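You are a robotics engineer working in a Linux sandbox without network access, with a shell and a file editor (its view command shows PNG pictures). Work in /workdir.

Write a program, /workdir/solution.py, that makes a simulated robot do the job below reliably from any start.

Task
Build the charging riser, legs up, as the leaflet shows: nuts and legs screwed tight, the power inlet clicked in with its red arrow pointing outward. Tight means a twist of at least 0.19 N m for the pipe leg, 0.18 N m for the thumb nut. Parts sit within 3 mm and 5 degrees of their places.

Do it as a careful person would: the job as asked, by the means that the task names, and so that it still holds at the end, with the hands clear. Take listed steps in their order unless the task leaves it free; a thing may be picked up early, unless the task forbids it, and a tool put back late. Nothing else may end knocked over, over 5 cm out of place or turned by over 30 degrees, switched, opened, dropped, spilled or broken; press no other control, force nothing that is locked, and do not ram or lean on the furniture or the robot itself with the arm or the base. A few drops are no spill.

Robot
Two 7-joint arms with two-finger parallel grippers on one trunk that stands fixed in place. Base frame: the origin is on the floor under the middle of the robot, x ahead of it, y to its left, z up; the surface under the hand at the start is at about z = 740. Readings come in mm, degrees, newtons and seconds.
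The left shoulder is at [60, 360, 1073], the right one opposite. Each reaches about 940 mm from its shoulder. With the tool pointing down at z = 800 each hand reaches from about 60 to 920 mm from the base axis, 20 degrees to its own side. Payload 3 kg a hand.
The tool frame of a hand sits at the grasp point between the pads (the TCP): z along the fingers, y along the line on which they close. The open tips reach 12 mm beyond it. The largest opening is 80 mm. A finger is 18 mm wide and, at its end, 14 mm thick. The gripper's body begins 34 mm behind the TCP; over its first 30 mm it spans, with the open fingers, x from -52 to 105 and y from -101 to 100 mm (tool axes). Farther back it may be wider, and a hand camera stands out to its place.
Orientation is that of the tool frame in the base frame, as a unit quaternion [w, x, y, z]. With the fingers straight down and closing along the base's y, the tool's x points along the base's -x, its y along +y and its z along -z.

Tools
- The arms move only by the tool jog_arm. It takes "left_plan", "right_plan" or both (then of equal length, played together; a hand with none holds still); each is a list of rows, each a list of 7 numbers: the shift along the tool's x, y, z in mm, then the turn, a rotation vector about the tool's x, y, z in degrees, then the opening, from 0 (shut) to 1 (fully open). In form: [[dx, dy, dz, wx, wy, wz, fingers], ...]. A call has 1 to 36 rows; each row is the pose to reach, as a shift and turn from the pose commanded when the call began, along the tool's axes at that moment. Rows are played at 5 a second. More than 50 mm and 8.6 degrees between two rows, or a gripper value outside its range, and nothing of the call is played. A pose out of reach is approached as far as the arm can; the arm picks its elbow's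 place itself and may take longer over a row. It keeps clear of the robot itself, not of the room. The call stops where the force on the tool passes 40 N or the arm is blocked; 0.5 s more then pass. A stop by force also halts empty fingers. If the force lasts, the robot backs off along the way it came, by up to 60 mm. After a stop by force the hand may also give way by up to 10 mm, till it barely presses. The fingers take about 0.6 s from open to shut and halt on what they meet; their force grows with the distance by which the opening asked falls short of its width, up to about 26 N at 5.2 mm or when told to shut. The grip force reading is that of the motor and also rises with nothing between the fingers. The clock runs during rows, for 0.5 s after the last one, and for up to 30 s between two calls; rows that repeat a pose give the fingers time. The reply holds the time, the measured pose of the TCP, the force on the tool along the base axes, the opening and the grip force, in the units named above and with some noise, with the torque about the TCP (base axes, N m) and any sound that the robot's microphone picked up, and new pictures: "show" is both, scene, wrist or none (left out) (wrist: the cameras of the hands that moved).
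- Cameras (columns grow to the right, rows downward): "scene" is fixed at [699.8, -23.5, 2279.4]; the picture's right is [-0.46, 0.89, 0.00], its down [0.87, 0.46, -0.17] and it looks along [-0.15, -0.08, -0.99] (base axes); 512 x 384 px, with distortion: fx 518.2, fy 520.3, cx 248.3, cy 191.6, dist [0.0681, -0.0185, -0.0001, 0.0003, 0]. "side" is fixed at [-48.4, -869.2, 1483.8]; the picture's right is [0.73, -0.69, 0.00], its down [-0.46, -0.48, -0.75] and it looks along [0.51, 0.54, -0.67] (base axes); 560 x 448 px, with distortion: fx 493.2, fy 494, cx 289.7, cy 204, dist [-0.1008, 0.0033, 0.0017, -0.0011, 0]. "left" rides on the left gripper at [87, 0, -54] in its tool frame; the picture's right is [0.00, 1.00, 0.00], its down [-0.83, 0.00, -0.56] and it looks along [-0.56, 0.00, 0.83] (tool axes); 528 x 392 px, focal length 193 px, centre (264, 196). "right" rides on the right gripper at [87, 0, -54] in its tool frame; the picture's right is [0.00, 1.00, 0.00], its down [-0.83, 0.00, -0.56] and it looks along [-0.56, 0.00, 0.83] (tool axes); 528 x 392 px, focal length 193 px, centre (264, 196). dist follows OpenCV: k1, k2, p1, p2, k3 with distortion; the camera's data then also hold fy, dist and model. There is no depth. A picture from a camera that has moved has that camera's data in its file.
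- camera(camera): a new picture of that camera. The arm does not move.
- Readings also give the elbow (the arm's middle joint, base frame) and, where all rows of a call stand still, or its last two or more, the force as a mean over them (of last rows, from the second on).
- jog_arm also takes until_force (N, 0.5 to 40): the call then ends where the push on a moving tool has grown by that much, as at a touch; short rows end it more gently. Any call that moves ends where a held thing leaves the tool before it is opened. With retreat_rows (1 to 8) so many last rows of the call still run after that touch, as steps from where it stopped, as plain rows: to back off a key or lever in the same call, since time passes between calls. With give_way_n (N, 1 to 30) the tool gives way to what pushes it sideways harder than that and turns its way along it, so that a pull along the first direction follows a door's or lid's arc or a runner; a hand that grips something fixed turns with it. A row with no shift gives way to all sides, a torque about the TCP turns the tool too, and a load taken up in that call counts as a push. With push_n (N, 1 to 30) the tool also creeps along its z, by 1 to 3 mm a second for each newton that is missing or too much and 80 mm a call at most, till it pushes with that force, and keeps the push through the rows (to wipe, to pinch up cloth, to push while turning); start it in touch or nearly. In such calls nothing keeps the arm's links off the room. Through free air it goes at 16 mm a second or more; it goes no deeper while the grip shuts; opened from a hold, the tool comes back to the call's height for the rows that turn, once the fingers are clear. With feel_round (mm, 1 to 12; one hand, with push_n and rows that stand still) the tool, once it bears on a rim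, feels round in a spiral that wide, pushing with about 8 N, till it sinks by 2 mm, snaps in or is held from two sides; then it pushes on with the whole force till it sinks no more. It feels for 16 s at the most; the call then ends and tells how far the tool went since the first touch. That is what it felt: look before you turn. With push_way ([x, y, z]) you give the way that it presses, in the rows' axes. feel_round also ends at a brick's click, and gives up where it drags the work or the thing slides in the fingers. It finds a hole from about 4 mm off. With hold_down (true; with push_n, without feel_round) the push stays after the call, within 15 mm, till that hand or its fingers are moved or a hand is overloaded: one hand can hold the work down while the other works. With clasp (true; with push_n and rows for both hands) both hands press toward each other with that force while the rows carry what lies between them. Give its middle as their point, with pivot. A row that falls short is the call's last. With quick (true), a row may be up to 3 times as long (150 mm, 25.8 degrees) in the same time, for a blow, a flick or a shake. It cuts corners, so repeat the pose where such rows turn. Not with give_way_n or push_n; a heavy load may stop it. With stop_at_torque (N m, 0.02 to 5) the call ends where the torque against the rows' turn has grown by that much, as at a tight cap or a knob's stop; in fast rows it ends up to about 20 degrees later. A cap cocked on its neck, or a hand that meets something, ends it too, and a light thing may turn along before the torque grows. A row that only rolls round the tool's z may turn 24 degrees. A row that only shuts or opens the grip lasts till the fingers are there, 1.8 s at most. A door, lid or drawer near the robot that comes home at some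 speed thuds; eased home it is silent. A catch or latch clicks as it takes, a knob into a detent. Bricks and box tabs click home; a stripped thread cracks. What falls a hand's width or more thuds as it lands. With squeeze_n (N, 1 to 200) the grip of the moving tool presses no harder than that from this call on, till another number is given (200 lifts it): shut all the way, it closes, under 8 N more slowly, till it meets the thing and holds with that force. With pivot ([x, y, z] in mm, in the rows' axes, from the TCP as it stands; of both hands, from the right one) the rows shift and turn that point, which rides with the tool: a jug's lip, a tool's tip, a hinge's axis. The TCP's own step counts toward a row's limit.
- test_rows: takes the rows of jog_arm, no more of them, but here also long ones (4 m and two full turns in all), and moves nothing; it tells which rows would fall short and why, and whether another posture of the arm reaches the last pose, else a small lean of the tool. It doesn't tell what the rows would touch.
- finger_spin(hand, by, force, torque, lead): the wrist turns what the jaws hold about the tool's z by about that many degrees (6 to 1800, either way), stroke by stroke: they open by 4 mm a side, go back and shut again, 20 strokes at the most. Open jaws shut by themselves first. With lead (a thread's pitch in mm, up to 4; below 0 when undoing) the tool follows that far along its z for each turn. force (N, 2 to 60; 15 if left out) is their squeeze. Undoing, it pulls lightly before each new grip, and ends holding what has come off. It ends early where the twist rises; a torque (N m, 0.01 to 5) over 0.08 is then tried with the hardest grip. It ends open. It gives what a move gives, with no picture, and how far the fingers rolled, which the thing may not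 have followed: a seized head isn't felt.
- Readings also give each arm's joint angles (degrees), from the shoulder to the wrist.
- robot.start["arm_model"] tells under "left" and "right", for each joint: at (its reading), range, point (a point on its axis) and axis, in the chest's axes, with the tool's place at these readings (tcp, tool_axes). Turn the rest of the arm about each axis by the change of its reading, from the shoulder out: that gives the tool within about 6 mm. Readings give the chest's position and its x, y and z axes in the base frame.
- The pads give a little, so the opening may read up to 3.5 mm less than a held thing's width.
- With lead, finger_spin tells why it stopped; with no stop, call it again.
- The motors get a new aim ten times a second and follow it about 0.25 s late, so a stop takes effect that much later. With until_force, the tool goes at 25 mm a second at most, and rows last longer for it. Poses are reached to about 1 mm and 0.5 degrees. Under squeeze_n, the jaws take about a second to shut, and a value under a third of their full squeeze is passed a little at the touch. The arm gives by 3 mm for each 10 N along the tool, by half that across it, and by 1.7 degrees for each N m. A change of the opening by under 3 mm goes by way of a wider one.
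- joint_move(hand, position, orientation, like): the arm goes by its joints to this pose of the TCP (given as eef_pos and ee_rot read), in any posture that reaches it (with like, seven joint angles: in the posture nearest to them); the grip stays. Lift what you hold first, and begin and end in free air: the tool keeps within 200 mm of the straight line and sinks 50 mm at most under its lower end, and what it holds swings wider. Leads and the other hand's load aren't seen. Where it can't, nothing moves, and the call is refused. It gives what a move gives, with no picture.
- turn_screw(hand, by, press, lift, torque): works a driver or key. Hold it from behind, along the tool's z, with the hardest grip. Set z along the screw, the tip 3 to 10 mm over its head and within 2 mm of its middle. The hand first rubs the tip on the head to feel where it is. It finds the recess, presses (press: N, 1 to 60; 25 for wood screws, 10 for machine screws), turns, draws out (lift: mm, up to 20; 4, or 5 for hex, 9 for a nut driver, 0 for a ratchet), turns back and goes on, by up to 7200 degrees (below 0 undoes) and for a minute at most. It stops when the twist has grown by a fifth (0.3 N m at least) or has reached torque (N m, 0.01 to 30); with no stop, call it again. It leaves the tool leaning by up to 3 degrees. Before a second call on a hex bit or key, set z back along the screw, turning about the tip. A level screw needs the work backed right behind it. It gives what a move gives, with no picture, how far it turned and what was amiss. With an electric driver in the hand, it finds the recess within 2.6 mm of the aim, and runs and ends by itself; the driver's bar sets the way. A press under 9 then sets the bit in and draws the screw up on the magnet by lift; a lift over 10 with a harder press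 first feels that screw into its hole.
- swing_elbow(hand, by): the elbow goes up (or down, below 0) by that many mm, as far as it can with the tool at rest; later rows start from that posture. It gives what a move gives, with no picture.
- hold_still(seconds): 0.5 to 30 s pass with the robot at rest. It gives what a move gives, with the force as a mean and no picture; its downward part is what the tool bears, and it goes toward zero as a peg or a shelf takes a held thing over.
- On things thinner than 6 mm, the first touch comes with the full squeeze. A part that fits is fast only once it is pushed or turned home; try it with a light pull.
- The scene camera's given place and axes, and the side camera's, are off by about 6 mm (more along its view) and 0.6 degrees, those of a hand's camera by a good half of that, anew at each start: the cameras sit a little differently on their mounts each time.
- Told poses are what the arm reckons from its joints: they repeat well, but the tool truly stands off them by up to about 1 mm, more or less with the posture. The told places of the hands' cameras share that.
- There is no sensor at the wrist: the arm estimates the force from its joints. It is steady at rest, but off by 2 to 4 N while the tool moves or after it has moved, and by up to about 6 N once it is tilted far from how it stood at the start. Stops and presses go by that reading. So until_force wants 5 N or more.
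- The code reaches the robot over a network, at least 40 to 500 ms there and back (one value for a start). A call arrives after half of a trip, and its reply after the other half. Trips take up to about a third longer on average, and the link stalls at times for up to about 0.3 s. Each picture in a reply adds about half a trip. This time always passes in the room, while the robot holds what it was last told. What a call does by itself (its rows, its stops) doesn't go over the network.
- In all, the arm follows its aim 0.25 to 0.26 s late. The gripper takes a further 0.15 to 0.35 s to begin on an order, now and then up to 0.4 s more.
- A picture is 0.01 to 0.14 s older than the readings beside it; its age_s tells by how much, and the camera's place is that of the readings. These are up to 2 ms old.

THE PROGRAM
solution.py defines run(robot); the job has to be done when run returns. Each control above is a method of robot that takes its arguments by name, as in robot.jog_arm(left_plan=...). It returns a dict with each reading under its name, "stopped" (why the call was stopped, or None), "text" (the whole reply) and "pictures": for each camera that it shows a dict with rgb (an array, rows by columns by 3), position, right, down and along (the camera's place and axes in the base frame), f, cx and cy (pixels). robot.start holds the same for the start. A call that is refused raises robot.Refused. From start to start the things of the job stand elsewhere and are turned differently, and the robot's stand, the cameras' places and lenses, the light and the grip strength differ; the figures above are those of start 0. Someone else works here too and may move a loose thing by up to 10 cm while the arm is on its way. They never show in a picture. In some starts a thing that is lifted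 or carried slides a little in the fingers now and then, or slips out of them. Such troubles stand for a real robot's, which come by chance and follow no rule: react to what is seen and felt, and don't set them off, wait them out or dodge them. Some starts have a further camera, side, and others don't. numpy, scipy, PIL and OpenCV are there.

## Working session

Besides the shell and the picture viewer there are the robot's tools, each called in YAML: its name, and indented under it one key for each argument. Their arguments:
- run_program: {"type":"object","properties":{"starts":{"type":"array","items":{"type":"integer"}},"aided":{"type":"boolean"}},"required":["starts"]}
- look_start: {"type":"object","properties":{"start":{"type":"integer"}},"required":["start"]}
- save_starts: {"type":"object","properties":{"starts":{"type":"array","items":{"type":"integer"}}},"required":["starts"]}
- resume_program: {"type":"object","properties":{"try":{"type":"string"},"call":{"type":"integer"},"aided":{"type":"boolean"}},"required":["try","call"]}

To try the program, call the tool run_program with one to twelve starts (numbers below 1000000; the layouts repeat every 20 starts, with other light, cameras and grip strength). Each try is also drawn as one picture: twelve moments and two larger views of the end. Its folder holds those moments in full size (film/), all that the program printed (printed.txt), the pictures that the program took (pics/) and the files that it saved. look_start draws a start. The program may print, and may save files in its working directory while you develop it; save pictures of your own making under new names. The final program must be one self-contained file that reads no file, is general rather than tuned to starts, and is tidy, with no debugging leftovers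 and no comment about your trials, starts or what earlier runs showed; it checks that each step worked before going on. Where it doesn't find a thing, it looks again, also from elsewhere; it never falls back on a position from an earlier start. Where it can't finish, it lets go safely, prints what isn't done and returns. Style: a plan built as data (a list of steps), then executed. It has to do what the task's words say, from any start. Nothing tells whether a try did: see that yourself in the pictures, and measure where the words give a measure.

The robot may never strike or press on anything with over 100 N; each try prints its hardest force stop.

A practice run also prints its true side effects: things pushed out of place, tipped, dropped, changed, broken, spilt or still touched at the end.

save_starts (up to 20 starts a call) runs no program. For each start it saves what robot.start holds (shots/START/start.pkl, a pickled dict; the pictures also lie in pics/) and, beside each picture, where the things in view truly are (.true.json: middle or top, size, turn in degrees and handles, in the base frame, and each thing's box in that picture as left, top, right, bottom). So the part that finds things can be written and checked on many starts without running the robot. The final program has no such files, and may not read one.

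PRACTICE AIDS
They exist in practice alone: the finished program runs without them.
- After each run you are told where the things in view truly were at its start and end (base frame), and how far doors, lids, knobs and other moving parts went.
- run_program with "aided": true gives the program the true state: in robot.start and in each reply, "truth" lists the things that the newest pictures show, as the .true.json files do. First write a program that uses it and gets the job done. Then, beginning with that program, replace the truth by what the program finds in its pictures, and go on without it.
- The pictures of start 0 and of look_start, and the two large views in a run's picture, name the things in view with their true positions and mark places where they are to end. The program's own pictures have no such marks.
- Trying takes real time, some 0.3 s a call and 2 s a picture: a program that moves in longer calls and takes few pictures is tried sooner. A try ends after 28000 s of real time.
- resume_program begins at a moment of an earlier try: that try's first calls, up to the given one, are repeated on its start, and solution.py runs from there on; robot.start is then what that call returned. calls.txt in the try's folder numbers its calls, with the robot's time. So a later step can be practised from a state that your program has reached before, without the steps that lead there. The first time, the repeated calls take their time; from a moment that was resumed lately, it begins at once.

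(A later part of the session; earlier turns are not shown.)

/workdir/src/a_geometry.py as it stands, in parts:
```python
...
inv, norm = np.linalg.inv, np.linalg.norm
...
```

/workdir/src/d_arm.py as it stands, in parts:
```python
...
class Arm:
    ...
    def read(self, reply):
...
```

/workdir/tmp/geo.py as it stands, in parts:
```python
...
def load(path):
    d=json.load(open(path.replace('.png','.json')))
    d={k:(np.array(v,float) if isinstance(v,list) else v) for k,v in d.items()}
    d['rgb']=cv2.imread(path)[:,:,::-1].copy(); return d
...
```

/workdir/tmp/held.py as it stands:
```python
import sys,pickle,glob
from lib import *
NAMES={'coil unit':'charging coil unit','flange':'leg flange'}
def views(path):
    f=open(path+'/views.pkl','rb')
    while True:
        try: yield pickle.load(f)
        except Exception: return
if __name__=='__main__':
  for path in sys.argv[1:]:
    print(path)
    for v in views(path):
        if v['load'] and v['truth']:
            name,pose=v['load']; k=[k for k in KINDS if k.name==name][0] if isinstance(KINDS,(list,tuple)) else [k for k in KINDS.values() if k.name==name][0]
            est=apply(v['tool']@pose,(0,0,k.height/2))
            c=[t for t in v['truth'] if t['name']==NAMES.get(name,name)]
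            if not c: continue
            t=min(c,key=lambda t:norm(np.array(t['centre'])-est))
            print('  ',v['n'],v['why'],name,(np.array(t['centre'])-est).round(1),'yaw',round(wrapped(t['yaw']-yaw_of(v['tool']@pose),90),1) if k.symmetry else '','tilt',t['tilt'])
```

run_program:
  starts: [100,101,102,103,104,105,106,107,108,109,110,111]

```text
start 100: the program ran to its end; ended at 1050 s after 634 calls; force stops 0; side effects: none; picture: runs/031_start100/film.png
truly, at the start (base frame, mm): leg flange middle [374.0, 35.0, 750.0], turned -93.0 degrees; foot glide middle [388.0, 147.0, 754.0], turned 138.0 degrees; leg flange middle [372.0, -72.0, 750.0], turned -102.0 degrees; foot glide middle [360.0, 218.0, 754.0], turned -178.0 degrees; leg flange middle [365.0, -170.0, 750.0], turned -96.0 degrees; foot glide middle [569.0, 132.0, 754.0], turned 32.0 degrees; leg flange middle [426.0, -558.0, 750.0], turned 90.0 degrees; foot glide middle [611.0, 388.0, 754.0], turned 45.0 degrees; charging coil unit middle [332.0, -377.0, 747.0], turned 48.0 degrees; foam pad middle [735.0, -553.0, 744.0], turned -144.0 degrees; charging coil unit middle [351.0, -655.0, 747.0], turned -153.0 degrees; foam pad middle [518.0, -631.0, 744.0], turned 137.0 degrees; cover plate middle [510.0, -435.0, 754.0], turned -6.0 degrees; pipe leg middle [429.0, 278.0, 817.0], turned -96.0 degrees; pipe leg middle [506.0, 270.0, 817.0], turned -96.0 degrees; pipe leg middle [584.0, 262.0, 817.0], turned -96.0 degrees
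truly, at the end (base frame, mm): leg flange middle [594.0, 21.0, 781.0], turned -113.0 degrees; foot glide middle [558.0, -296.0, 890.0], turned 97.0 degrees; leg flange middle [455.0, -284.0, 781.0], turned -142.0 degrees; foot glide middle [490.0, 33.0, 890.0], turned 162.0 degrees; leg flange middle [558.0, -296.0, 781.0], turned -116.0 degrees; foot glide middle [455.0, -285.0, 890.0], turned -8.0 degrees; leg flange middle [491.0, 32.0, 781.0], turned 169.0 degrees; foot glide middle [594.0, 21.0, 890.0], turned 5.0 degrees; charging coil unit middle [528.0, -98.0, 754.0], turned -6.0 degrees; foam pad middle [521.0, -163.0, 766.0], turned -96.0 degrees; charging coil unit middle [521.0, -164.0, 754.0], turned -96.0 degrees; foam pad middle [528.0, -98.0, 766.0], turned 174.0 degrees; cover plate middle [525.0, -132.0, 773.0], turned 83.0 degrees; pipe leg middle [455.0, -285.0, 833.0], turned -158.0 degrees; pipe leg middle [558.0, -297.0, 833.0], turned -153.0 degrees; pipe leg middle [594.0, 21.0, 833.0], turned -129.0 degrees
The riser is built.

start 101: the program ran to its end; ended at 1151 s after 638 calls; force stops 1, the hardest at 40 N; side effects: none; picture: runs/031_start101/film.png
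truly, at the start (base frame, mm): leg flange middle [391.0, 197.0, 750.0], turned 179.0 degrees; foot glide middle [718.0, 248.0, 754.0], turned -63.0 degrees; leg flange middle [369.0, -11.0, 750.0], turned -100.0 degrees; foot glide middle [502.0, 410.0, 754.0], turned 71.0 degrees; leg flange middle [341.0, -121.0, 750.0], turned 20.0 degrees; foot glide middle [365.0, 311.0, 754.0], turned 150.0 degrees; leg flange middle [343.0, -223.0, 750.0], turned -92.0 degrees; foot glide middle [432.0, 421.0, 754.0], turned -69.0 degrees; charging coil unit middle [424.0, -576.0, 747.0], turned -38.0 degrees; foam pad middle [714.0, -513.0, 744.0], turned 127.0 degrees; charging coil unit middle [339.0, -363.0, 747.0], turned 32.0 degrees; foam pad middle [534.0, -468.0, 744.0], turned -32.0 degrees; cover plate middle [510.0, -385.0, 754.0], turned -6.0 degrees; pipe leg middle [428.0, 328.0, 817.0], turned -96.0 degrees; pipe leg middle [506.0, 320.0, 817.0], turned -96.0 degrees; pipe leg middle [584.0, 312.0, 817.0], turned -96.0 degrees
truly, at the end (base frame, mm): leg flange middle [588.0, 78.0, 781.0], turned 179.0 degrees; foot glide middle [589.0, 78.0, 890.0], turned -83.0 degrees; leg flange middle [456.0, -231.0, 781.0], turned -100.0 degrees; foot glide middle [560.0, -241.0, 890.0], turned 11.0 degrees; leg flange middle [561.0, -241.0, 781.0], turned 21.0 degrees; foot glide middle [485.0, 86.0, 890.0], turned 135.0 degrees; leg flange middle [486.0, 86.0, 781.0], turned -55.0 degrees; foot glide middle [457.0, -232.0, 890.0], turned -129.0 degrees; charging coil unit middle [520.0, -110.0, 754.0], turned -5.0 degrees; foam pad middle [526.0, -44.0, 766.0], turned 175.0 degrees; charging coil unit middle [525.0, -45.0, 754.0], turned 85.0 degrees; foam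 pad middle [520.0, -110.0, 766.0], turned -5.0 degrees; cover plate middle [523.0, -77.0, 773.0], turned 85.0 degrees; pipe leg middle [485.0, 87.0, 833.0], turned -152.0 degrees; pipe leg middle [456.0, -232.0, 833.0], turned -154.0 degrees; pipe leg middle [560.0, -242.0, 833.0], turned -152.0 degrees
Fitting a flange: the flange slipped out of the fingers; trying again.
The riser is built.

start 102: the program ran to its end; ended at 1141 s after 685 calls; force stops 0; side effects: none; picture: runs/031_start102/film.png
truly, at the start (base frame, mm): leg flange middle [388.0, 227.0, 750.0], turned -100.0 degrees; foot glide middle [406.0, 305.0, 754.0], turned -30.0 degrees; leg flange middle [362.0, 109.0, 750.0], turned -95.0 degrees; foot glide middle [609.0, 498.0, 754.0], turned -24.0 degrees; leg flange middle [346.0, -60.0, 750.0], turned -105.0 degrees; foot glide middle [816.0, 396.0, 754.0], turned 36.0 degrees; leg flange middle [394.0, -391.0, 750.0], turned 173.0 degrees; foot glide middle [566.0, 283.0, 754.0], turned -151.0 degrees; charging coil unit middle [515.0, -525.0, 747.0], turned 0.0 degrees; foam pad middle [699.0, -361.0, 744.0], turned 74.0 degrees; charging coil unit middle [343.0, -255.0, 747.0], turned 1.0 degrees; foam pad middle [573.0, -403.0, 744.0], turned -135.0 degrees; cover plate middle [510.0, -285.0, 754.0], turned -6.0 degrees; pipe leg middle [428.0, 428.0, 817.0], turned -96.0 degrees; pipe leg middle [506.0, 420.0, 817.0], turned -96.0 degrees; pipe leg middle [584.0, 412.0, 817.0], turned -96.0 degrees
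truly, at the end (base frame, mm): leg flange middle [592.0, 174.0, 781.0], turned -97.0 degrees; foot glide middle [452.0, -131.0, 890.0], turned -70.0 degrees; leg flange middle [452.0, -131.0, 781.0], turned -97.0 degrees; foot glide middle [489.0, 187.0, 890.0], turned -58.0 degrees; leg flange middle [556.0, -143.0, 781.0], turned -90.0 degrees; foot glide middle [592.0, 175.0, 890.0], turned 17.0 degrees; leg flange middle [488.0, 186.0, 781.0], turned -148.0 degrees; foot glide middle [556.0, -143.0, 890.0], turned 168.0 degrees; charging coil unit middle [519.0, -11.0, 754.0], turned 83.0 degrees; foam pad middle [526.0, 55.0, 766.0], turned 84.0 degrees; charging coil unit middle [526.0, 54.0, 754.0], turned -6.0 degrees; foam pad middle [518.0, -10.0, 766.0], turned -97.0 degrees; cover plate middle [522.0, 22.0, 773.0], turned 84.0 degrees; pipe leg middle [489.0, 186.0, 833.0], turned -49.0 degrees; pipe leg middle [452.0, -131.0, 833.0], turned -169.0 degrees; pipe leg middle [592.0, 175.0, 833.0], turned -130.0 degrees
Fitting a flange: the flange does not lie as it did; trying again.
The riser is built.

start 103: the program ran to its end; ended at 1159 s after 641 calls; force stops 1, the hardest at 40 N; side effects: none; picture: runs/031_start103/film.png
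truly, at the start (base frame, mm): leg flange middle [381.0, 84.0, 750.0], turned -89.0 degrees; foot glide middle [657.0, 376.0, 754.0], turned -132.0 degrees; leg flange middle [376.0, -11.0, 750.0], turned -96.0 degrees; foot glide middle [780.0, 232.0, 754.0], turned -124.0 degrees; leg flange middle [333.0, -136.0, 750.0], turned -120.0 degrees; foot glide middle [435.0, 201.0, 754.0], turned -138.0 degrees; leg flange middle [348.0, -253.0, 750.0], turned -1.0 degrees; foot glide middle [410.0, 407.0, 754.0], turned 106.0 degrees; charging coil unit middle [410.0, -533.0, 747.0], turned -86.0 degrees; foam pad middle [708.0, -385.0, 744.0], turned -177.0 degrees; charging coil unit middle [314.0, -408.0, 747.0], turned 80.0 degrees; foam pad middle [556.0, -495.0, 744.0], turned 89.0 degrees; cover plate middle [510.0, -385.0, 754.0], turned -6.0 degrees; pipe leg middle [428.0, 328.0, 817.0], turned -96.0 degrees; pipe leg middle [506.0, 320.0, 817.0], turned -96.0 degrees; pipe leg middle [584.0, 312.0, 817.0], turned -96.0 degrees
truly, at the end (base frame, mm): leg flange middle [456.0, -234.0, 781.0], turned -109.0 degrees; foot glide middle [589.0, 75.0, 890.0], turned -152.0 degrees; leg flange middle [560.0, -244.0, 781.0], turned -96.0 degrees; foot glide middle [456.0, -234.0, 890.0], turned -164.0 degrees; leg flange middle [589.0, 74.0, 781.0], turned -120.0 degrees; foot glide middle [559.0, -244.0, 890.0], turned -158.0 degrees; leg flange middle [486.0, 84.0, 781.0], turned 39.0 degrees; foot glide middle [485.0, 85.0, 890.0], turned 65.0 degrees; charging coil unit middle [519.0, -112.0, 754.0], turned -5.0 degrees; foam pad middle [525.0, -47.0, 766.0], turned 85.0 degrees; charging coil unit middle [526.0, -46.0, 754.0], turned 85.0 degrees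; foam pad middle [520.0, -112.0, 766.0], turned 85.0 degrees; cover plate middle [523.0, -79.0, 773.0], turned 85.0 degrees; pipe leg middle [486.0, 84.0, 833.0], turned -139.0 degrees; pipe leg middle [456.0, -234.0, 833.0], turned -155.0 degrees; pipe leg middle [560.0, -244.0, 833.0], turned -152.0 degrees
The riser is built.

start 104: the program ran to its end; ended at 1101 s after 613 calls; force stops 0; side effects: none; picture: runs/031_start104/film.png
truly, at the start (base frame, mm): leg flange middle [423.0, 135.0, 750.0], turned -96.0 degrees; foot glide middle [401.0, 208.0, 754.0], turned -77.0 degrees; leg flange middle [420.0, 40.0, 750.0], turned -88.0 degrees; foot glide middle [864.0, 289.0, 754.0], turned -58.0 degrees; leg flange middle [396.0, -81.0, 750.0], turned -163.0 degrees; foot glide middle [591.0, 262.0, 754.0], turned -16.0 degrees; leg flange middle [387.0, -228.0, 750.0], turned -39.0 degrees; foot glide middle [504.0, 430.0, 754.0], turned 110.0 degrees; charging coil unit middle [384.0, -355.0, 747.0], turned -149.0 degrees; foam pad middle [451.0, -443.0, 744.0], turned -14.0 degrees; charging coil unit middle [550.0, -444.0, 747.0], turned 87.0 degrees; foam pad middle [732.0, -391.0, 744.0], turned -131.0 degrees; cover plate middle [560.0, -335.0, 754.0], turned -6.0 degrees; pipe leg middle [479.0, 378.0, 817.0], turned -96.0 degrees; pipe leg middle [556.0, 369.0, 817.0], turned -96.0 degrees; pipe leg middle [634.0, 361.0, 817.0], turned -96.0 degrees
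truly, at the end (base frame, mm): leg flange middle [639.0, 126.0, 781.0], turned -96.0 degrees; foot glide middle [607.0, -194.0, 890.0], turned -97.0 degrees; leg flange middle [505.0, -183.0, 781.0], turned -88.0 degrees; foot glide middle [535.0, 136.0, 890.0], turned -132.0 degrees; leg flange middle [608.0, -193.0, 781.0], turned -163.0 degrees; foot glide middle [639.0, 125.0, 890.0], turned -36.0 degrees; leg flange middle [535.0, 135.0, 781.0], turned -17.0 degrees; foot glide middle [504.0, -183.0, 890.0], turned 50.0 degrees; charging coil unit middle [575.0, 4.0, 754.0], turned -96.0 degrees; foam pad middle [575.0, 5.0, 766.0], turned -5.0 degrees; charging coil unit middle [568.0, -61.0, 754.0], turned 174.0 degrees; foam pad middle [569.0, -61.0, 766.0], turned -96.0 degrees; cover plate middle [571.0, -28.0, 773.0], turned 85.0 degrees; pipe leg middle [536.0, 135.0, 833.0], turned -134.0 degrees; pipe leg middle [504.0, -183.0, 833.0], turned -151.0 degrees; pipe leg middle [639.0, 125.0, 833.0], turned -109.0 degrees
The riser is built.

start 105: the program ran to its end; ended at 1098 s after 657 calls; force stops 0; side effects: none; picture: runs/031_start105/film.png
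truly, at the start (base frame, mm): leg flange middle [431.0, 155.0, 750.0], turned -100.0 degrees; foot glide middle [551.0, 231.0, 754.0], turned -82.0 degrees; leg flange middle [412.0, 53.0, 750.0], turned -97.0 degrees; foot glide middle [412.0, 331.0, 754.0], turned -151.0 degrees; leg flange middle [399.0, -52.0, 750.0], turned 166.0 degrees; foot glide middle [633.0, 506.0, 754.0], turned -93.0 degrees; leg flange middle [391.0, -230.0, 750.0], turned -97.0 degrees; foot glide middle [714.0, 453.0, 754.0], turned 38.0 degrees; charging coil unit middle [361.0, -381.0, 747.0], turned 28.0 degrees; foam pad middle [732.0, -347.0, 744.0], turned 94.0 degrees; charging coil unit middle [779.0, -439.0, 747.0], turned 46.0 degrees; foam pad middle [446.0, -393.0, 744.0], turned 150.0 degrees; cover plate middle [560.0, -335.0, 754.0], turned -6.0 degrees; pipe leg middle [478.0, 378.0, 817.0], turned -96.0 degrees; pipe leg middle [556.0, 370.0, 817.0], turned -96.0 degrees; pipe leg middle [634.0, 362.0, 817.0], turned -96.0 degrees
truly, at the end (base frame, mm): leg flange middle [640.0, 125.0, 781.0], turned -99.0 degrees; foot glide middle [609.0, -193.0, 890.0], turned -122.0 degrees; leg flange middle [505.0, -183.0, 781.0], turned -96.0 degrees; foot glide middle [537.0, 136.0, 890.0], turned -172.0 degrees; leg flange middle [609.0, -193.0, 781.0], turned 167.0 degrees; foot glide middle [640.0, 125.0, 890.0], turned -132.0 degrees; leg flange middle [536.0, 135.0, 781.0], turned -76.0 degrees; foot glide middle [505.0, -183.0, 890.0], turned -22.0 degrees; charging coil unit middle [576.0, 4.0, 754.0], turned -6.0 degrees; foam pad middle [575.0, 5.0, 766.0], turned 85.0 degrees; charging coil unit middle [569.0, -61.0, 754.0], turned 84.0 degrees; foam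 pad middle [569.0, -61.0, 766.0], turned 175.0 degrees; cover plate middle [572.0, -29.0, 773.0], turned 84.0 degrees; pipe leg middle [537.0, 135.0, 833.0], turned -139.0 degrees; pipe leg middle [505.0, -183.0, 833.0], turned -153.0 degrees; pipe leg middle [608.0, -193.0, 833.0], turned -134.0 degrees
Fitting a flange: the flange slipped out of the fingers; trying again.
Fitting a flange: the flange does not lie as it did; trying again.
The riser is built.

start 106: the program ran to its end; ended at 1078 s after 631 calls; force stops 0; side effects: none; picture: runs/031_start106/film.png
truly, at the start (base frame, mm): leg flange middle [376.0, 154.0, 750.0], turned -108.0 degrees; foot glide middle [421.0, 248.0, 754.0], turned 177.0 degrees; leg flange middle [374.0, 50.0, 750.0], turned -94.0 degrees; foot glide middle [641.0, 236.0, 754.0], turned -30.0 degrees; leg flange middle [357.0, -66.0, 750.0], turned -101.0 degrees; foot glide middle [361.0, 277.0, 754.0], turned -9.0 degrees; leg flange middle [323.0, -188.0, 750.0], turned 110.0 degrees; foot glide middle [484.0, 250.0, 754.0], turned 105.0 degrees; charging coil unit middle [349.0, -286.0, 747.0], turned 153.0 degrees; foam pad middle [396.0, -531.0, 744.0], turned -152.0 degrees; charging coil unit middle [326.0, -393.0, 747.0], turned -87.0 degrees; foam pad middle [638.0, -485.0, 744.0], turned 78.0 degrees; cover plate middle [510.0, -335.0, 754.0], turned -6.0 degrees; pipe leg middle [428.0, 378.0, 817.0], turned -96.0 degrees; pipe leg middle [506.0, 370.0, 817.0], turned -96.0 degrees; pipe leg middle [584.0, 362.0, 817.0], turned -96.0 degrees
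truly, at the end (base frame, mm): leg flange middle [589.0, 126.0, 781.0], turned -107.0 degrees; foot glide middle [455.0, -182.0, 890.0], turned 138.0 degrees; leg flange middle [455.0, -182.0, 781.0], turned -95.0 degrees; foot glide middle [559.0, -192.0, 890.0], turned -71.0 degrees; leg flange middle [559.0, -192.0, 781.0], turned -101.0 degrees; foot glide middle [486.0, 136.0, 890.0], turned -28.0 degrees; leg flange middle [487.0, 136.0, 781.0], turned 152.0 degrees; foot glide middle [590.0, 126.0, 890.0], turned 104.0 degrees; charging coil unit middle [520.0, -61.0, 754.0], turned 174.0 degrees; foam pad middle [520.0, -60.0, 766.0], turned -95.0 degrees; charging coil unit middle [525.0, 5.0, 754.0], turned -5.0 degrees; foam pad middle [527.0, 5.0, 766.0], turned 85.0 degrees; cover plate middle [522.0, -27.0, 773.0], turned 84.0 degrees; pipe leg middle [486.0, 136.0, 833.0], turned -137.0 degrees; pipe leg middle [455.0, -182.0, 833.0], turned -153.0 degrees; pipe leg middle [559.0, -192.0, 833.0], turned -152.0 degrees
The riser is built.

start 107: the program ran to its end; ended at 2106 s after 1024 calls; force stops 0; side effects: none; picture: runs/031_start107/film.png
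truly, at the start (base frame, mm): leg flange middle [378.0, 161.0, 750.0], turned 0.0 degrees; foot glide middle [646.0, 121.0, 754.0], turned 157.0 degrees; leg flange middle [363.0, -28.0, 750.0], turned -102.0 degrees; foot glide middle [534.0, 364.0, 754.0], turned 139.0 degrees; leg flange middle [332.0, -161.0, 750.0], turned 25.0 degrees; foot glide middle [579.0, 203.0, 759.0], turned -98.0 degrees; leg flange middle [317.0, -296.0, 750.0], turned -164.0 degrees; foot glide middle [831.0, 207.0, 754.0], turned -157.0 degrees; charging coil unit middle [354.0, -412.0, 747.0], turned -117.0 degrees; foam pad middle [726.0, -486.0, 744.0], turned 18.0 degrees; charging coil unit middle [359.0, -646.0, 747.0], turned -110.0 degrees; foam pad middle [491.0, -601.0, 744.0], turned 152.0 degrees; cover plate middle [510.0, -435.0, 754.0], turned -6.0 degrees; pipe leg middle [429.0, 278.0, 817.0], turned -96.0 degrees; pipe leg middle [506.0, 270.0, 817.0], turned -96.0 degrees; pipe leg middle [584.0, 262.0, 817.0], turned -96.0 degrees
truly, at the end (base frame, mm): leg flange middle [541.0, -279.0, 781.0], turned -40.0 degrees; foot glide middle [631.0, -227.0, 890.0], turned 136.0 degrees; leg flange middle [630.0, -228.0, 781.0], turned -174.0 degrees; foot glide middle [534.0, 364.0, 754.0], turned 139.0 degrees; leg flange middle [474.0, 51.0, 781.0], turned 92.0 degrees; foot glide middle [472.0, 51.0, 890.0], turned -119.0 degrees; leg flange middle [382.0, -1.0, 781.0], turned -144.0 degrees; foot glide middle [540.0, -279.0, 890.0], turned 144.0 degrees; charging coil unit middle [523.0, -142.0, 754.0], turned 120.0 degrees; foam pad middle [523.0, -141.0, 766.0], turned -150.0 degrees; charging coil unit middle [491.0, -85.0, 754.0], turned -150.0 degrees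; foam pad middle [491.0, -85.0, 766.0], turned 120.0 degrees; cover plate middle [507.0, -114.0, 773.0], turned -60.0 degrees; pipe leg middle [540.0, -279.0, 833.0], turned -152.0 degrees; pipe leg middle [631.0, -228.0, 833.0], turned -159.0 degrees; pipe leg middle [473.0, 51.0, 833.0], turned -136.0 degrees
Fitting a cover plate: the cover plate slipped out of the fingers; trying again.
Fitting a thumb nut: the board does not lie as it did; trying again.
Fitting a thumb nut: the board does not lie as it did; trying again.
Fitting a flange: the flange does not lie as it did; trying again.
Fitting a flange: the flange does not lie as it did; trying again.
Fitting a foot glide: the foot glide does not lie as it did; trying again.
Fitting a foot glide: no foot glide is within reach; trying again.
Fitting a foot glide: no foot glide is within reach; trying again.
Fitting a foot glide: no foot glide is within reach; trying again.
Fitting a foot glide: no foot glide is within reach; trying again.
Fitting a foot glide: no foot glide is within reach; trying again.
Fitting a foot glide: no foot glide is within reach; trying again.
Fitting a foot glide: no foot glide is within reach; trying again.
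Fitting a foot glide: no foot glide is within reach; trying again.
Fitting a foot glide: no foot glide is within reach; trying again.
Fitting a foot glide: no foot glide is within reach; trying again.
Fitting a foot glide: no foot glide is within reach; trying again.
Fitting a foot glide: no foot glide is within reach; trying again.
Stopped: a foot glide could not be fitted. Not fitted: foot glide.

start 108: the program ran to its end; ended at 1084 s after 582 calls; force stops 0; side effects: none; picture: runs/031_start108/film.png
truly, at the start (base frame, mm): leg flange middle [432.0, 223.0, 750.0], turned -91.0 degrees; foot glide middle [560.0, 289.0, 754.0], turned -164.0 degrees; leg flange middle [417.0, 74.0, 750.0], turned -86.0 degrees; foot glide middle [395.0, 303.0, 754.0], turned 31.0 degrees; leg flange middle [414.0, -20.0, 750.0], turned -96.0 degrees; foot glide middle [479.0, 295.0, 754.0], turned -116.0 degrees; leg flange middle [399.0, -147.0, 750.0], turned -94.0 degrees; foot glide middle [589.0, 556.0, 754.0], turned -50.0 degrees; charging coil unit middle [557.0, -378.0, 747.0], turned -157.0 degrees; foam pad middle [410.0, -464.0, 744.0], turned 92.0 degrees; charging coil unit middle [374.0, -250.0, 747.0], turned 44.0 degrees; foam pad middle [463.0, -376.0, 744.0], turned -114.0 degrees; cover plate middle [560.0, -285.0, 754.0], turned -6.0 degrees; pipe leg middle [478.0, 428.0, 817.0], turned -96.0 degrees; pipe leg middle [556.0, 420.0, 817.0], turned -96.0 degrees; pipe leg middle [634.0, 412.0, 817.0], turned -96.0 degrees
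truly, at the end (base frame, mm): leg flange middle [643.0, 174.0, 781.0], turned -92.0 degrees; foot glide middle [608.0, -144.0, 890.0], turned 157.0 degrees; leg flange middle [540.0, 185.0, 781.0], turned -66.0 degrees; foot glide middle [643.0, 174.0, 890.0], turned 32.0 degrees; leg flange middle [505.0, -133.0, 781.0], turned -96.0 degrees; foot glide middle [505.0, -134.0, 890.0], turned -156.0 degrees; leg flange middle [609.0, -144.0, 781.0], turned -75.0 degrees; foot glide middle [540.0, 185.0, 890.0], turned -90.0 degrees; charging coil unit middle [570.0, -12.0, 754.0], turned -96.0 degrees; foam pad middle [577.0, 54.0, 766.0], turned 174.0 degrees; foam pad middle [570.0, -12.0, 766.0], turned -96.0 degrees; cover plate middle [575.0, 20.0, 773.0], turned 84.0 degrees; pipe leg middle [540.0, 185.0, 833.0], turned -139.0 degrees; pipe leg middle [505.0, -133.0, 833.0], turned -152.0 degrees; pipe leg middle [608.0, -145.0, 833.0], turned -150.0 degrees; pipe leg middle [643.0, 173.0, 833.0], turned -130.0 degrees
The riser is built.

start 109: the program ran to its end; ended at 1030 s after 625 calls; force stops 0; side effects: none; picture: runs/031_start109/film.png
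truly, at the start (base frame, mm): leg flange middle [375.0, 198.0, 750.0], turned -99.0 degrees; foot glide middle [634.0, 281.0, 754.0], turned 112.0 degrees; leg flange middle [359.0, 79.0, 750.0], turned -97.0 degrees; foot glide middle [686.0, 482.0, 754.0], turned 47.0 degrees; leg flange middle [363.0, -26.0, 750.0], turned -95.0 degrees; foot glide middle [784.0, 364.0, 754.0], turned -132.0 degrees; leg flange middle [335.0, -135.0, 750.0], turned -96.0 degrees; foot glide middle [555.0, 496.0, 754.0], turned -123.0 degrees; charging coil unit middle [335.0, -473.0, 747.0], turned 126.0 degrees; foam pad middle [581.0, -407.0, 744.0], turned 114.0 degrees; charging coil unit middle [314.0, -384.0, 747.0], turned 25.0 degrees; foam pad middle [350.0, -236.0, 744.0], turned 65.0 degrees; cover plate middle [510.0, -285.0, 754.0], turned -6.0 degrees; pipe leg middle [428.0, 428.0, 817.0], turned -96.0 degrees; pipe leg middle [506.0, 420.0, 817.0], turned -96.0 degrees; pipe leg middle [584.0, 412.0, 817.0], turned -96.0 degrees
truly, at the end (base frame, mm): leg flange middle [586.0, 178.0, 781.0], turned -98.0 degrees; foot glide middle [556.0, -140.0, 890.0], turned 71.0 degrees; leg flange middle [452.0, -131.0, 781.0], turned -96.0 degrees; foot glide middle [586.0, 177.0, 890.0], turned 7.0 degrees; leg flange middle [556.0, -141.0, 781.0], turned -95.0 degrees; foot glide middle [453.0, -131.0, 890.0], turned 168.0 degrees; leg flange middle [482.0, 188.0, 781.0], turned -75.0 degrees; foot glide middle [482.0, 188.0, 890.0], turned -164.0 degrees; charging coil unit middle [516.0, -9.0, 754.0], turned 175.0 degrees; foam pad middle [516.0, -9.0, 766.0], turned 175.0 degrees; charging coil unit middle [523.0, 56.0, 754.0], turned 85.0 degrees; foam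 pad middle [522.0, 56.0, 766.0], turned 85.0 degrees; cover plate middle [519.0, 23.0, 773.0], turned 85.0 degrees; pipe leg middle [483.0, 188.0, 833.0], turned -134.0 degrees; pipe leg middle [453.0, -131.0, 833.0], turned -153.0 degrees; pipe leg middle [556.0, -141.0, 833.0], turned -152.0 degrees
The riser is built.

start 110: the program ran to its end; ended at 1075 s after 585 calls; force stops 0; side effects: none; picture: runs/031_start110/film.png
truly, at the start (base frame, mm): leg flange middle [488.0, 232.0, 750.0], turned -102.0 degrees; foot glide middle [774.0, 527.0, 754.0], turned 98.0 degrees; leg flange middle [471.0, 113.0, 750.0], turned -95.0 degrees; foot glide middle [647.0, 301.0, 754.0], turned -132.0 degrees; leg flange middle [462.0, -13.0, 750.0], turned -99.0 degrees; foot glide middle [882.0, 264.0, 754.0], turned 172.0 degrees; leg flange middle [453.0, -129.0, 750.0], turned -96.0 degrees; foot glide middle [497.0, 529.0, 754.0], turned 113.0 degrees; charging coil unit middle [622.0, -412.0, 747.0], turned -108.0 degrees; foam pad middle [446.0, -224.0, 744.0], turned -99.0 degrees; charging coil unit middle [531.0, -422.0, 747.0], turned 3.0 degrees; foam pad middle [442.0, -359.0, 744.0], turned -141.0 degrees; cover plate middle [610.0, -285.0, 754.0], turned -6.0 degrees; pipe leg middle [528.0, 428.0, 817.0], turned -96.0 degrees; pipe leg middle [606.0, 420.0, 817.0], turned -96.0 degrees; pipe leg middle [684.0, 412.0, 817.0], turned -96.0 degrees
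truly, at the end (base frame, mm): leg flange middle [687.0, 178.0, 781.0], turned -101.0 degrees; foot glide middle [655.0, -141.0, 890.0], turned 38.0 degrees; leg flange middle [584.0, 188.0, 781.0], turned -74.0 degrees; foot glide middle [687.0, 178.0, 890.0], turned -151.0 degrees; leg flange middle [656.0, -140.0, 781.0], turned -98.0 degrees; foot glide middle [583.0, 188.0, 890.0], turned 178.0 degrees; leg flange middle [552.0, -129.0, 781.0], turned -96.0 degrees; foot glide middle [552.0, -130.0, 890.0], turned 53.0 degrees; charging coil unit middle [622.0, 57.0, 754.0], turned -96.0 degrees; foam pad middle [617.0, -8.0, 766.0], turned -96.0 degrees; charging coil unit middle [617.0, -8.0, 754.0], turned 84.0 degrees; foam pad middle [622.0, 57.0, 766.0], turned -95.0 degrees; cover plate middle [620.0, 24.0, 773.0], turned 84.0 degrees; pipe leg middle [584.0, 188.0, 833.0], turned -138.0 degrees; pipe leg middle [552.0, -130.0, 833.0], turned -162.0 degrees; pipe leg middle [655.0, -141.0, 833.0], turned -163.0 degrees
The riser is built.

start 111: the program ran to its end; ended at 1147 s after 666 calls; force stops 0; side effects: none; picture: runs/031_start111/film.png
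truly, at the start (base frame, mm): leg flange middle [398.0, 105.0, 750.0], turned -112.0 degrees; foot glide middle [783.0, 151.0, 754.0], turned 58.0 degrees; leg flange middle [367.0, -67.0, 750.0], turned -95.0 degrees; foot glide middle [656.0, 131.0, 754.0], turned 170.0 degrees; leg flange middle [357.0, -175.0, 750.0], turned -95.0 degrees; foot glide middle [659.0, 359.0, 754.0], turned -96.0 degrees; leg flange middle [344.0, -281.0, 750.0], turned -110.0 degrees; foot glide middle [780.0, 247.0, 754.0], turned -7.0 degrees; charging coil unit middle [326.0, -412.0, 747.0], turned 16.0 degrees; foam pad middle [665.0, -528.0, 744.0], turned 170.0 degrees; charging coil unit middle [372.0, -535.0, 747.0], turned -99.0 degrees; foam pad middle [596.0, -668.0, 744.0], turned 37.0 degrees; cover plate middle [510.0, -435.0, 754.0], turned -6.0 degrees; pipe leg middle [429.0, 278.0, 817.0], turned -96.0 degrees; pipe leg middle [506.0, 270.0, 817.0], turned -96.0 degrees; pipe leg middle [584.0, 262.0, 817.0], turned -96.0 degrees
truly, at the end (base frame, mm): leg flange middle [594.0, 22.0, 781.0], turned -132.0 degrees; foot glide middle [593.0, 23.0, 890.0], turned 38.0 degrees; leg flange middle [457.0, -285.0, 781.0], turned -134.0 degrees; foot glide middle [560.0, -295.0, 890.0], turned 129.0 degrees; leg flange middle [560.0, -295.0, 781.0], turned -111.0 degrees; foot glide middle [457.0, -284.0, 890.0], turned -156.0 degrees; leg flange middle [490.0, 33.0, 781.0], turned -90.0 degrees; foot glide middle [490.0, 33.0, 890.0], turned -27.0 degrees; charging coil unit middle [529.0, -98.0, 754.0], turned -6.0 degrees; foam pad middle [521.0, -164.0, 766.0], turned -95.0 degrees; charging coil unit middle [521.0, -164.0, 754.0], turned -5.0 degrees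; foam pad middle [529.0, -98.0, 766.0], turned 84.0 degrees; cover plate middle [525.0, -131.0, 773.0], turned -96.0 degrees; pipe leg middle [457.0, -285.0, 833.0], turned -149.0 degrees; pipe leg middle [560.0, -296.0, 833.0], turned -149.0 degrees; pipe leg middle [593.0, 23.0, 833.0], turned -130.0 degrees
Fitting a cover plate: the cover plate does not lie as it did; trying again.
Fitting a flange: the flange slipped out of the fingers; trying again.
The riser is built.
```

View /workdir/runs/031_start107/film.png

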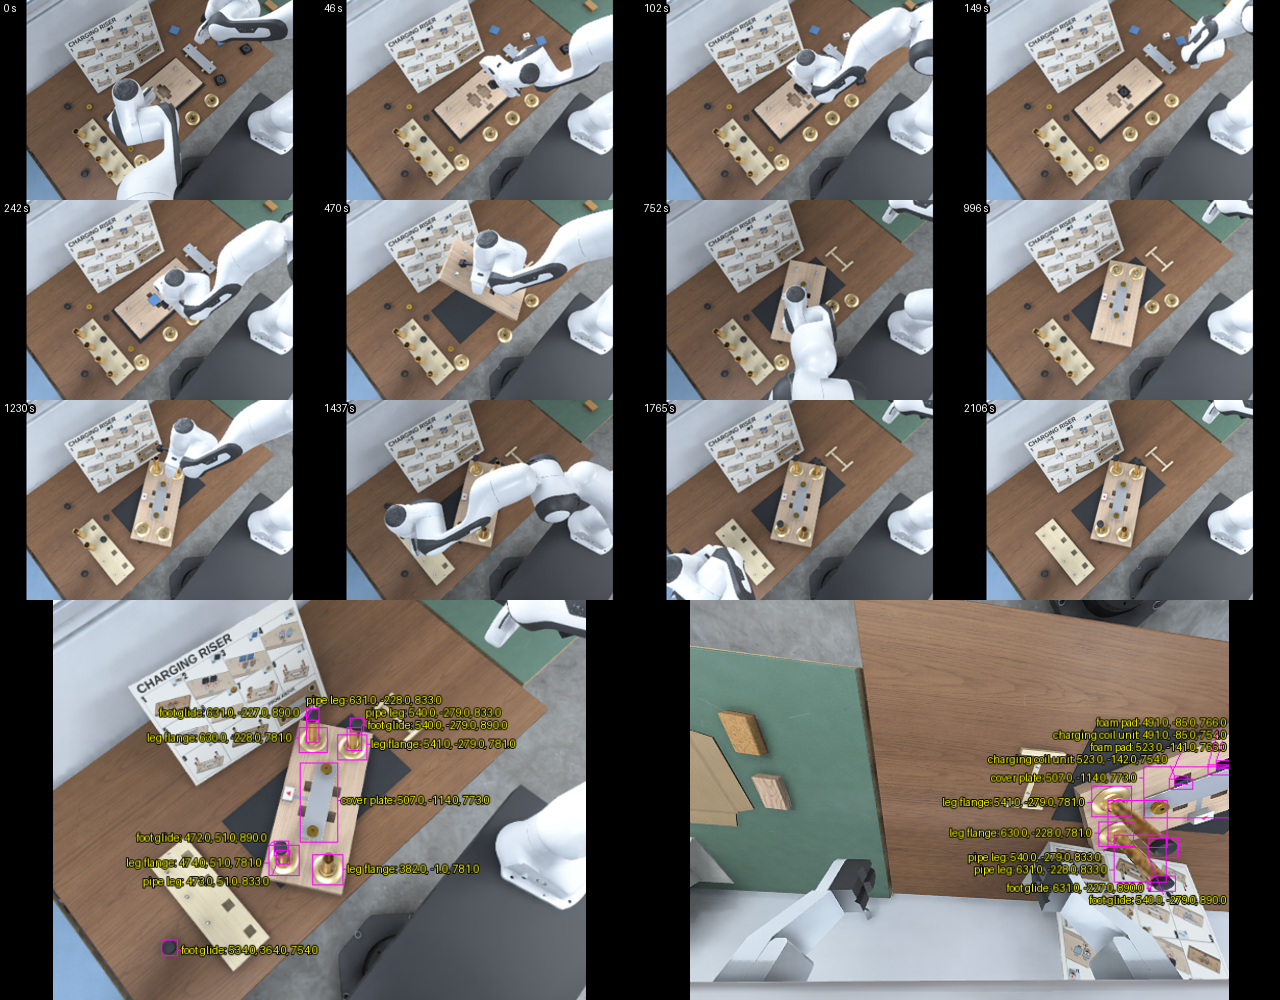

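```bash
cd /workdir; cp solution.py solution_031.py; ls runs/031_start107 runs/031_start107/film; ls runs/031_start107/pics | wc -l; ls runs/031_start107/pics | head -5; cat runs/031_start107/pics/$(ls runs/031_start107/pics | grep json | sed -n 30p) | head -c 900; echo; sed -n 1,5p runs/031_start107/calls.txt; cat tmp/pics.py
```

```text
runs/031_start107:
calls.txt
film
film.png
pics
printed.txt
solution.py

runs/031_start107/film:
00_0s.png
01_46s.png
02_102s.png
03_149s.png
04_242s.png
05_470s.png
06_752s.png
07_996s.png
08_1230s.png
09_1437s.png
10_1765s.png
11_2106s.png
488
000_left.json
000_left.png
000_right.json
000_right.png
000_scene.json
{"position": [290.5, -380.1, 827.8], "right": [0.4565, 0.8898, 0.0008], "down": [0.8229, -0.4226, 0.3798], "along": [0.3382, -0.1726, -0.9251], "f": 193.2, "cx": 264.0, "cy": 196.0, "age_s": 0.043}
1 0.1 s camera
2 0.5 s camera
3 3.7 s jog_arm
4 5.6 s jog_arm
5 6.9 s jog_arm
# pics.py run:start:n,n,n ... [zoom] : raw pictures (central crop)
from held import *
import os
Zm=float(os.environ.get('Z',1));ims=[]
for a in sys.argv[1:]:
    run,s,ns=a.split(':');ns=list(map(int,ns.split(',')))
    for v in views(f'../runs/{run}_start{s}'):
        if v['n'] in ns:
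            im=v['picture']['rgb'][:,:,::-1];cy=int(os.environ.get('CY',196 if Zm==1 else 130))
            M=np.array([[Zm,0,264-Zm*264],[0,Zm,196-Zm*cy]],float)
            im=cv2.warpAffine(im,M,(528,392),flags=cv2.INTER_CUBIC);cv2.putText(im,f"{s} {v['n']} {v['why']}",(2,14),0,.5,(255,0,255),1);ims.append(im)
while len(ims)%3: ims.append(ims[0]*0)
cv2.imwrite('o.png',np.vstack([np.hstack(ims[i:i+3]) for i in range(0,len(ims),3)]))
```

```bash
cd /workdir && cat > tmp/fp.py <<'EOF'
# fp.py run start t0 t1 [list of pic numbers to show]
import sys,json,glob,numpy as np,cv2
run,s,t0,t1=sys.argv[1:5];d=f'/workdir/runs/{run}_start{s}'
calls=[l.split() for l in open(d+'/calls.txt')]
files=sorted(f for f in glob.glob(d+'/pics/*.json') if not f.split('/')[-1].startswith('000'))
cams=[c for c in calls if c[3]=='camera']
show=list(map(int,sys.argv[5].split(','))) if len(sys.argv)>5 else []
ims=[];last=0
for c,f in zip(cams,files):
    n=int(f.split('/')[-1][:3]);j=json.load(open(f))
    R=np.array([j['right'],j['down'],j['along']]).T;M=np.array([[0,1,0],[-.83,0,-.56],[-.56,0,.83]]).T
    T=R@M.T;p=np.array(j['position'])-T@(87,0,-54)
    if float(t0)<=float(c[1])<=float(t1) and not show: print(n,f.split('_')[-1][0],'call',c[0],'(+%d)'%(int(c[0])-last),c[1],p.round(),'yaw %.0f lean %.0f'%(np.degrees(np.arctan2(-T[1,0],-T[0,0])),np.degrees(np.arccos(min(1,-T[2,2]/np.linalg.norm(T[:,2]))))))
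    last=int(c[0])
    if n in show:
        im=cv2.imread(f[:-4]+'png');cv2.putText(im,f'{n} {c[1]}s',(2,14),0,.5,(255,0,255),1);ims.append(im)
if ims:
    while len(ims)%3: ims.append(ims[0]*0)
    cv2.imwrite('/workdir/tmp/o.png',np.vstack([np.hstack(ims[i:i+3]) for i in range(0,len(ims),3)]))
print(len(cams),len(files))
EOF
python tmp/fp.py 031 107 300 760
```

```text
124 r call 183 (+2) 300.1 [530. -98. 820.] yaw 84 lean 0
127 r call 185 (+2) 303.5 [ 492. -603.  864.] yaw -28 lean 0
130 r call 187 (+2) 341.7 [ 492. -602.  798.] yaw -29 lean 0
135 r call 190 (+3) 346.8 [ 492. -602.  754.] yaw -28 lean 0
139 r call 192 (+2) 350.2 [ 524. -165.  799.] yaw 84 lean 0
145 r call 194 (+2) 353.6 [ 523. -165.  833.] yaw 84 lean 0
148 r call 197 (+3) 358.1 [ 727. -486.  864.] yaw 108 lean 0
152 r call 200 (+3) 394.4 [ 727. -487.  799.] yaw 108 lean 0
156 r call 203 (+3) 398.2 [ 727. -487.  754.] yaw 108 lean 0
161 r call 207 (+4) 404.2 [531. -99. 801.] yaw 84 lean 0
166 r call 212 (+5) 410.8 [530. -99. 831.] yaw 84 lean 0
169 r call 217 (+5) 418.3 [ 567. -566.  878.] yaw 58 lean 0
172 r call 219 (+2) 423.6 [ 567. -565.  814.] yaw 58 lean 0
176 r call 222 (+3) 428.1 [ 567. -566.  768.] yaw 58 lean 0
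181 r call 224 (+2) 431.5 [ 448. -123.  814.] yaw 84 lean 0
194 r call 226 (+2) 435.0 [ 448. -124.  842.] yaw 84 lean 0
196 r call 228 (+2) 470.7 [ 511. -437.  873.] yaw -6 lean 0
200 r call 231 (+3) 475.2 [ 511. -435.  808.] yaw -6 lean 0
204 r call 233 (+2) 478.7 [ 511. -435.  764.] yaw -6 lean 0
211 r call 236 (+3) 483.7 [ 526. -132.  924.] yaw -154 lean 0
214 r call 238 (+2) 487.1 [ 526. -132.  924.] yaw 116 lean 0
216 r call 241 (+3) 524.3 [ 528. -132.  924.] yaw 26 lean 0
219 r call 243 (+2) 529.2 [ 527. -133.  924.] yaw -64 lean 0
222 r call 245 (+2) 534.0 [ 526. -131.  950.] yaw -154 lean 0
225 r call 248 (+3) 543.5 [ 505. -305.  902.] yaw -173 lean 0
227 r call 251 (+3) 546.7 [ 506. -305.  901.] yaw 97 lean 0
229 r call 255 (+4) 552.2 [ 507. -305.  901.] yaw 7 lean 0
232 r call 259 (+4) 558.1 [ 506. -306.  901.] yaw -83 lean 0
236 r call 261 (+2) 560.4 [ 513. -313.  896.] yaw 83 lean 8
239 r call 265 (+4) 567.7 [ 513. -312.  830.] yaw 83 lean 8
243 r call 271 (+6) 576.0 [ 513. -312.  785.] yaw 83 lean 8
248 r call 274 (+3) 579.1 [ 523. -159.  814.] yaw 84 lean 0
254 r call 278 (+4) 585.0 [ 523. -160.  829.] yaw 85 lean 0
256 r call 282 (+4) 590.5 [ 527. -134.  925.] yaw -154 lean 1
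259 r call 284 (+2) 592.7 [ 527. -132.  924.] yaw 116 lean 0
261 r call 288 (+4) 600.0 [ 528. -132.  924.] yaw 26 lean 0
263 r call 294 (+6) 608.4 [ 528. -133.  925.] yaw -64 lean 0
266 r call 297 (+3) 611.5 [ 523. -161.  951.] yaw -157 lean 0
269 r call 301 (+4) 616.8 [332. -77. 933.] yaw -134 lean 0
271 r call 305 (+4) 622.4 [333. -76. 933.] yaw 136 lean 0
274 r call 342 (+37) 713.6 [332. -76. 933.] yaw 46 lean 0
276 r call 346 (+4) 726.1 [333. -77. 933.] yaw -44 lean 0
280 r call 349 (+3) 729.8 [ 524. -160.  951.] yaw 113 lean 0
282 r call 353 (+4) 736.8 [ 524. -160.  950.] yaw 23 lean 1
284 r call 356 (+3) 741.4 [ 523. -161.  950.] yaw -66 lean 0
240 240
```

```bash
cd /workdir && python - <<'EOF'
s=open('tmp/fp.py').read()
s=s.replace("cams=[c","files.sort(key=lambda f:int(f.split('/')[-1].split('_')[0]))\ncams=[c").replace("int(f.split('/')[-1][:3])","int(f.split('/')[-1].split('_')[0])")
open('tmp/fp.py','w').write(s)
EOF
python tmp/fp.py 031 107 270 760
```

```text
200 r call 168 (+3) 271.9 [ 511. -435.  808.] yaw -6 lean 0
204 r call 172 (+4) 277.8 [ 511. -435.  764.] yaw -6 lean 0
211 r call 178 (+6) 292.3 [ 526. -132.  924.] yaw -154 lean 0
214 r call 181 (+3) 296.7 [ 526. -132.  924.] yaw 116 lean 0
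216 r call 183 (+2) 300.1 [ 528. -132.  924.] yaw 26 lean 0
219 r call 185 (+2) 303.5 [ 527. -133.  924.] yaw -64 lean 0
222 r call 187 (+2) 341.7 [ 526. -131.  950.] yaw -154 lean 0
225 r call 190 (+3) 346.8 [ 505. -305.  902.] yaw -173 lean 0
227 r call 192 (+2) 350.2 [ 506. -305.  901.] yaw 97 lean 0
229 r call 194 (+2) 353.6 [ 507. -305.  901.] yaw 7 lean 0
232 r call 197 (+3) 358.1 [ 506. -306.  901.] yaw -83 lean 0
236 r call 200 (+3) 394.4 [ 513. -313.  896.] yaw 83 lean 8
239 r call 203 (+3) 398.2 [ 513. -312.  830.] yaw 83 lean 8
243 r call 207 (+4) 404.2 [ 513. -312.  785.] yaw 83 lean 8
248 r call 212 (+5) 410.8 [ 523. -159.  814.] yaw 84 lean 0
254 r call 217 (+5) 418.3 [ 523. -160.  829.] yaw 85 lean 0
256 r call 219 (+2) 423.6 [ 527. -134.  925.] yaw -154 lean 1
259 r call 222 (+3) 428.1 [ 527. -132.  924.] yaw 116 lean 0
261 r call 224 (+2) 431.5 [ 528. -132.  924.] yaw 26 lean 0
263 r call 226 (+2) 435.0 [ 528. -133.  925.] yaw -64 lean 0
266 r call 228 (+2) 470.7 [ 523. -161.  951.] yaw -157 lean 0
269 r call 231 (+3) 475.2 [332. -77. 933.] yaw -134 lean 0
271 r call 233 (+2) 478.7 [333. -76. 933.] yaw 136 lean 0
274 r call 236 (+3) 483.7 [332. -76. 933.] yaw 46 lean 0
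276 r call 238 (+2) 487.1 [333. -77. 933.] yaw -44 lean 0
280 r call 241 (+3) 524.3 [ 524. -160.  951.] yaw 113 lean 0
282 r call 243 (+2) 529.2 [ 524. -160.  950.] yaw 23 lean 1
284 r call 245 (+2) 534.0 [ 523. -161.  950.] yaw -66 lean 0
287 r call 248 (+3) 543.5 [454. 148. 866.] yaw 129 lean 0
291 r call 251 (+3) 546.7 [454. 148. 801.] yaw 129 lean 0
295 r call 255 (+4) 552.2 [455. 150. 756.] yaw 129 lean 0
299 r call 259 (+4) 558.1 [ 519. -213.  818.] yaw 89 lean 0
301 r call 261 (+2) 560.4 [ 519. -214.  969.] yaw 89 lean 0
305 r call 265 (+4) 567.7 [ 637. -475.  773.] yaw 55 lean 0
312 r call 271 (+6) 576.0 [ 637. -476.  866.] yaw 40 lean 0
315 r call 274 (+3) 579.1 [ 638. -476.  801.] yaw 40 lean 0
319 r call 278 (+4) 585.0 [ 639. -476.  756.] yaw 40 lean 0
323 r call 282 (+4) 590.5 [ 519. -213.  820.] yaw 74 lean 0
325 r call 284 (+2) 592.7 [ 519. -214.  970.] yaw 74 lean 0
329 r call 288 (+4) 600.0 [ 637. -476.  774.] yaw 40 lean 0
336 r call 294 (+6) 608.4 [ 637. -477.  865.] yaw 40 lean 0
339 r call 297 (+3) 611.5 [ 637. -477.  800.] yaw 40 lean 0
343 r call 301 (+4) 616.8 [ 637. -478.  756.] yaw 40 lean 0
347 r call 305 (+4) 622.4 [ 549. -187.  819.] yaw 70 lean 0
386 r call 342 (+37) 713.6 [ 547. -188.  846.] yaw 166 lean 0
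391 l call 346 (+4) 726.1 [750. 136. 866.] yaw -66 lean 0
394 l call 349 (+3) 729.8 [751. 137. 801.] yaw -31 lean 0
398 l call 353 (+4) 736.8 [751. 138. 756.] yaw -31 lean 0
401 l call 356 (+3) 741.4 [465. -43. 818.] yaw -51 lean 0
240 240
```

```bash
cd /workdir && python tmp/fp.py 031 107 0 0 214,225,236,243,248,254,256,261,266,274,282,301
```

```text
240 240
```

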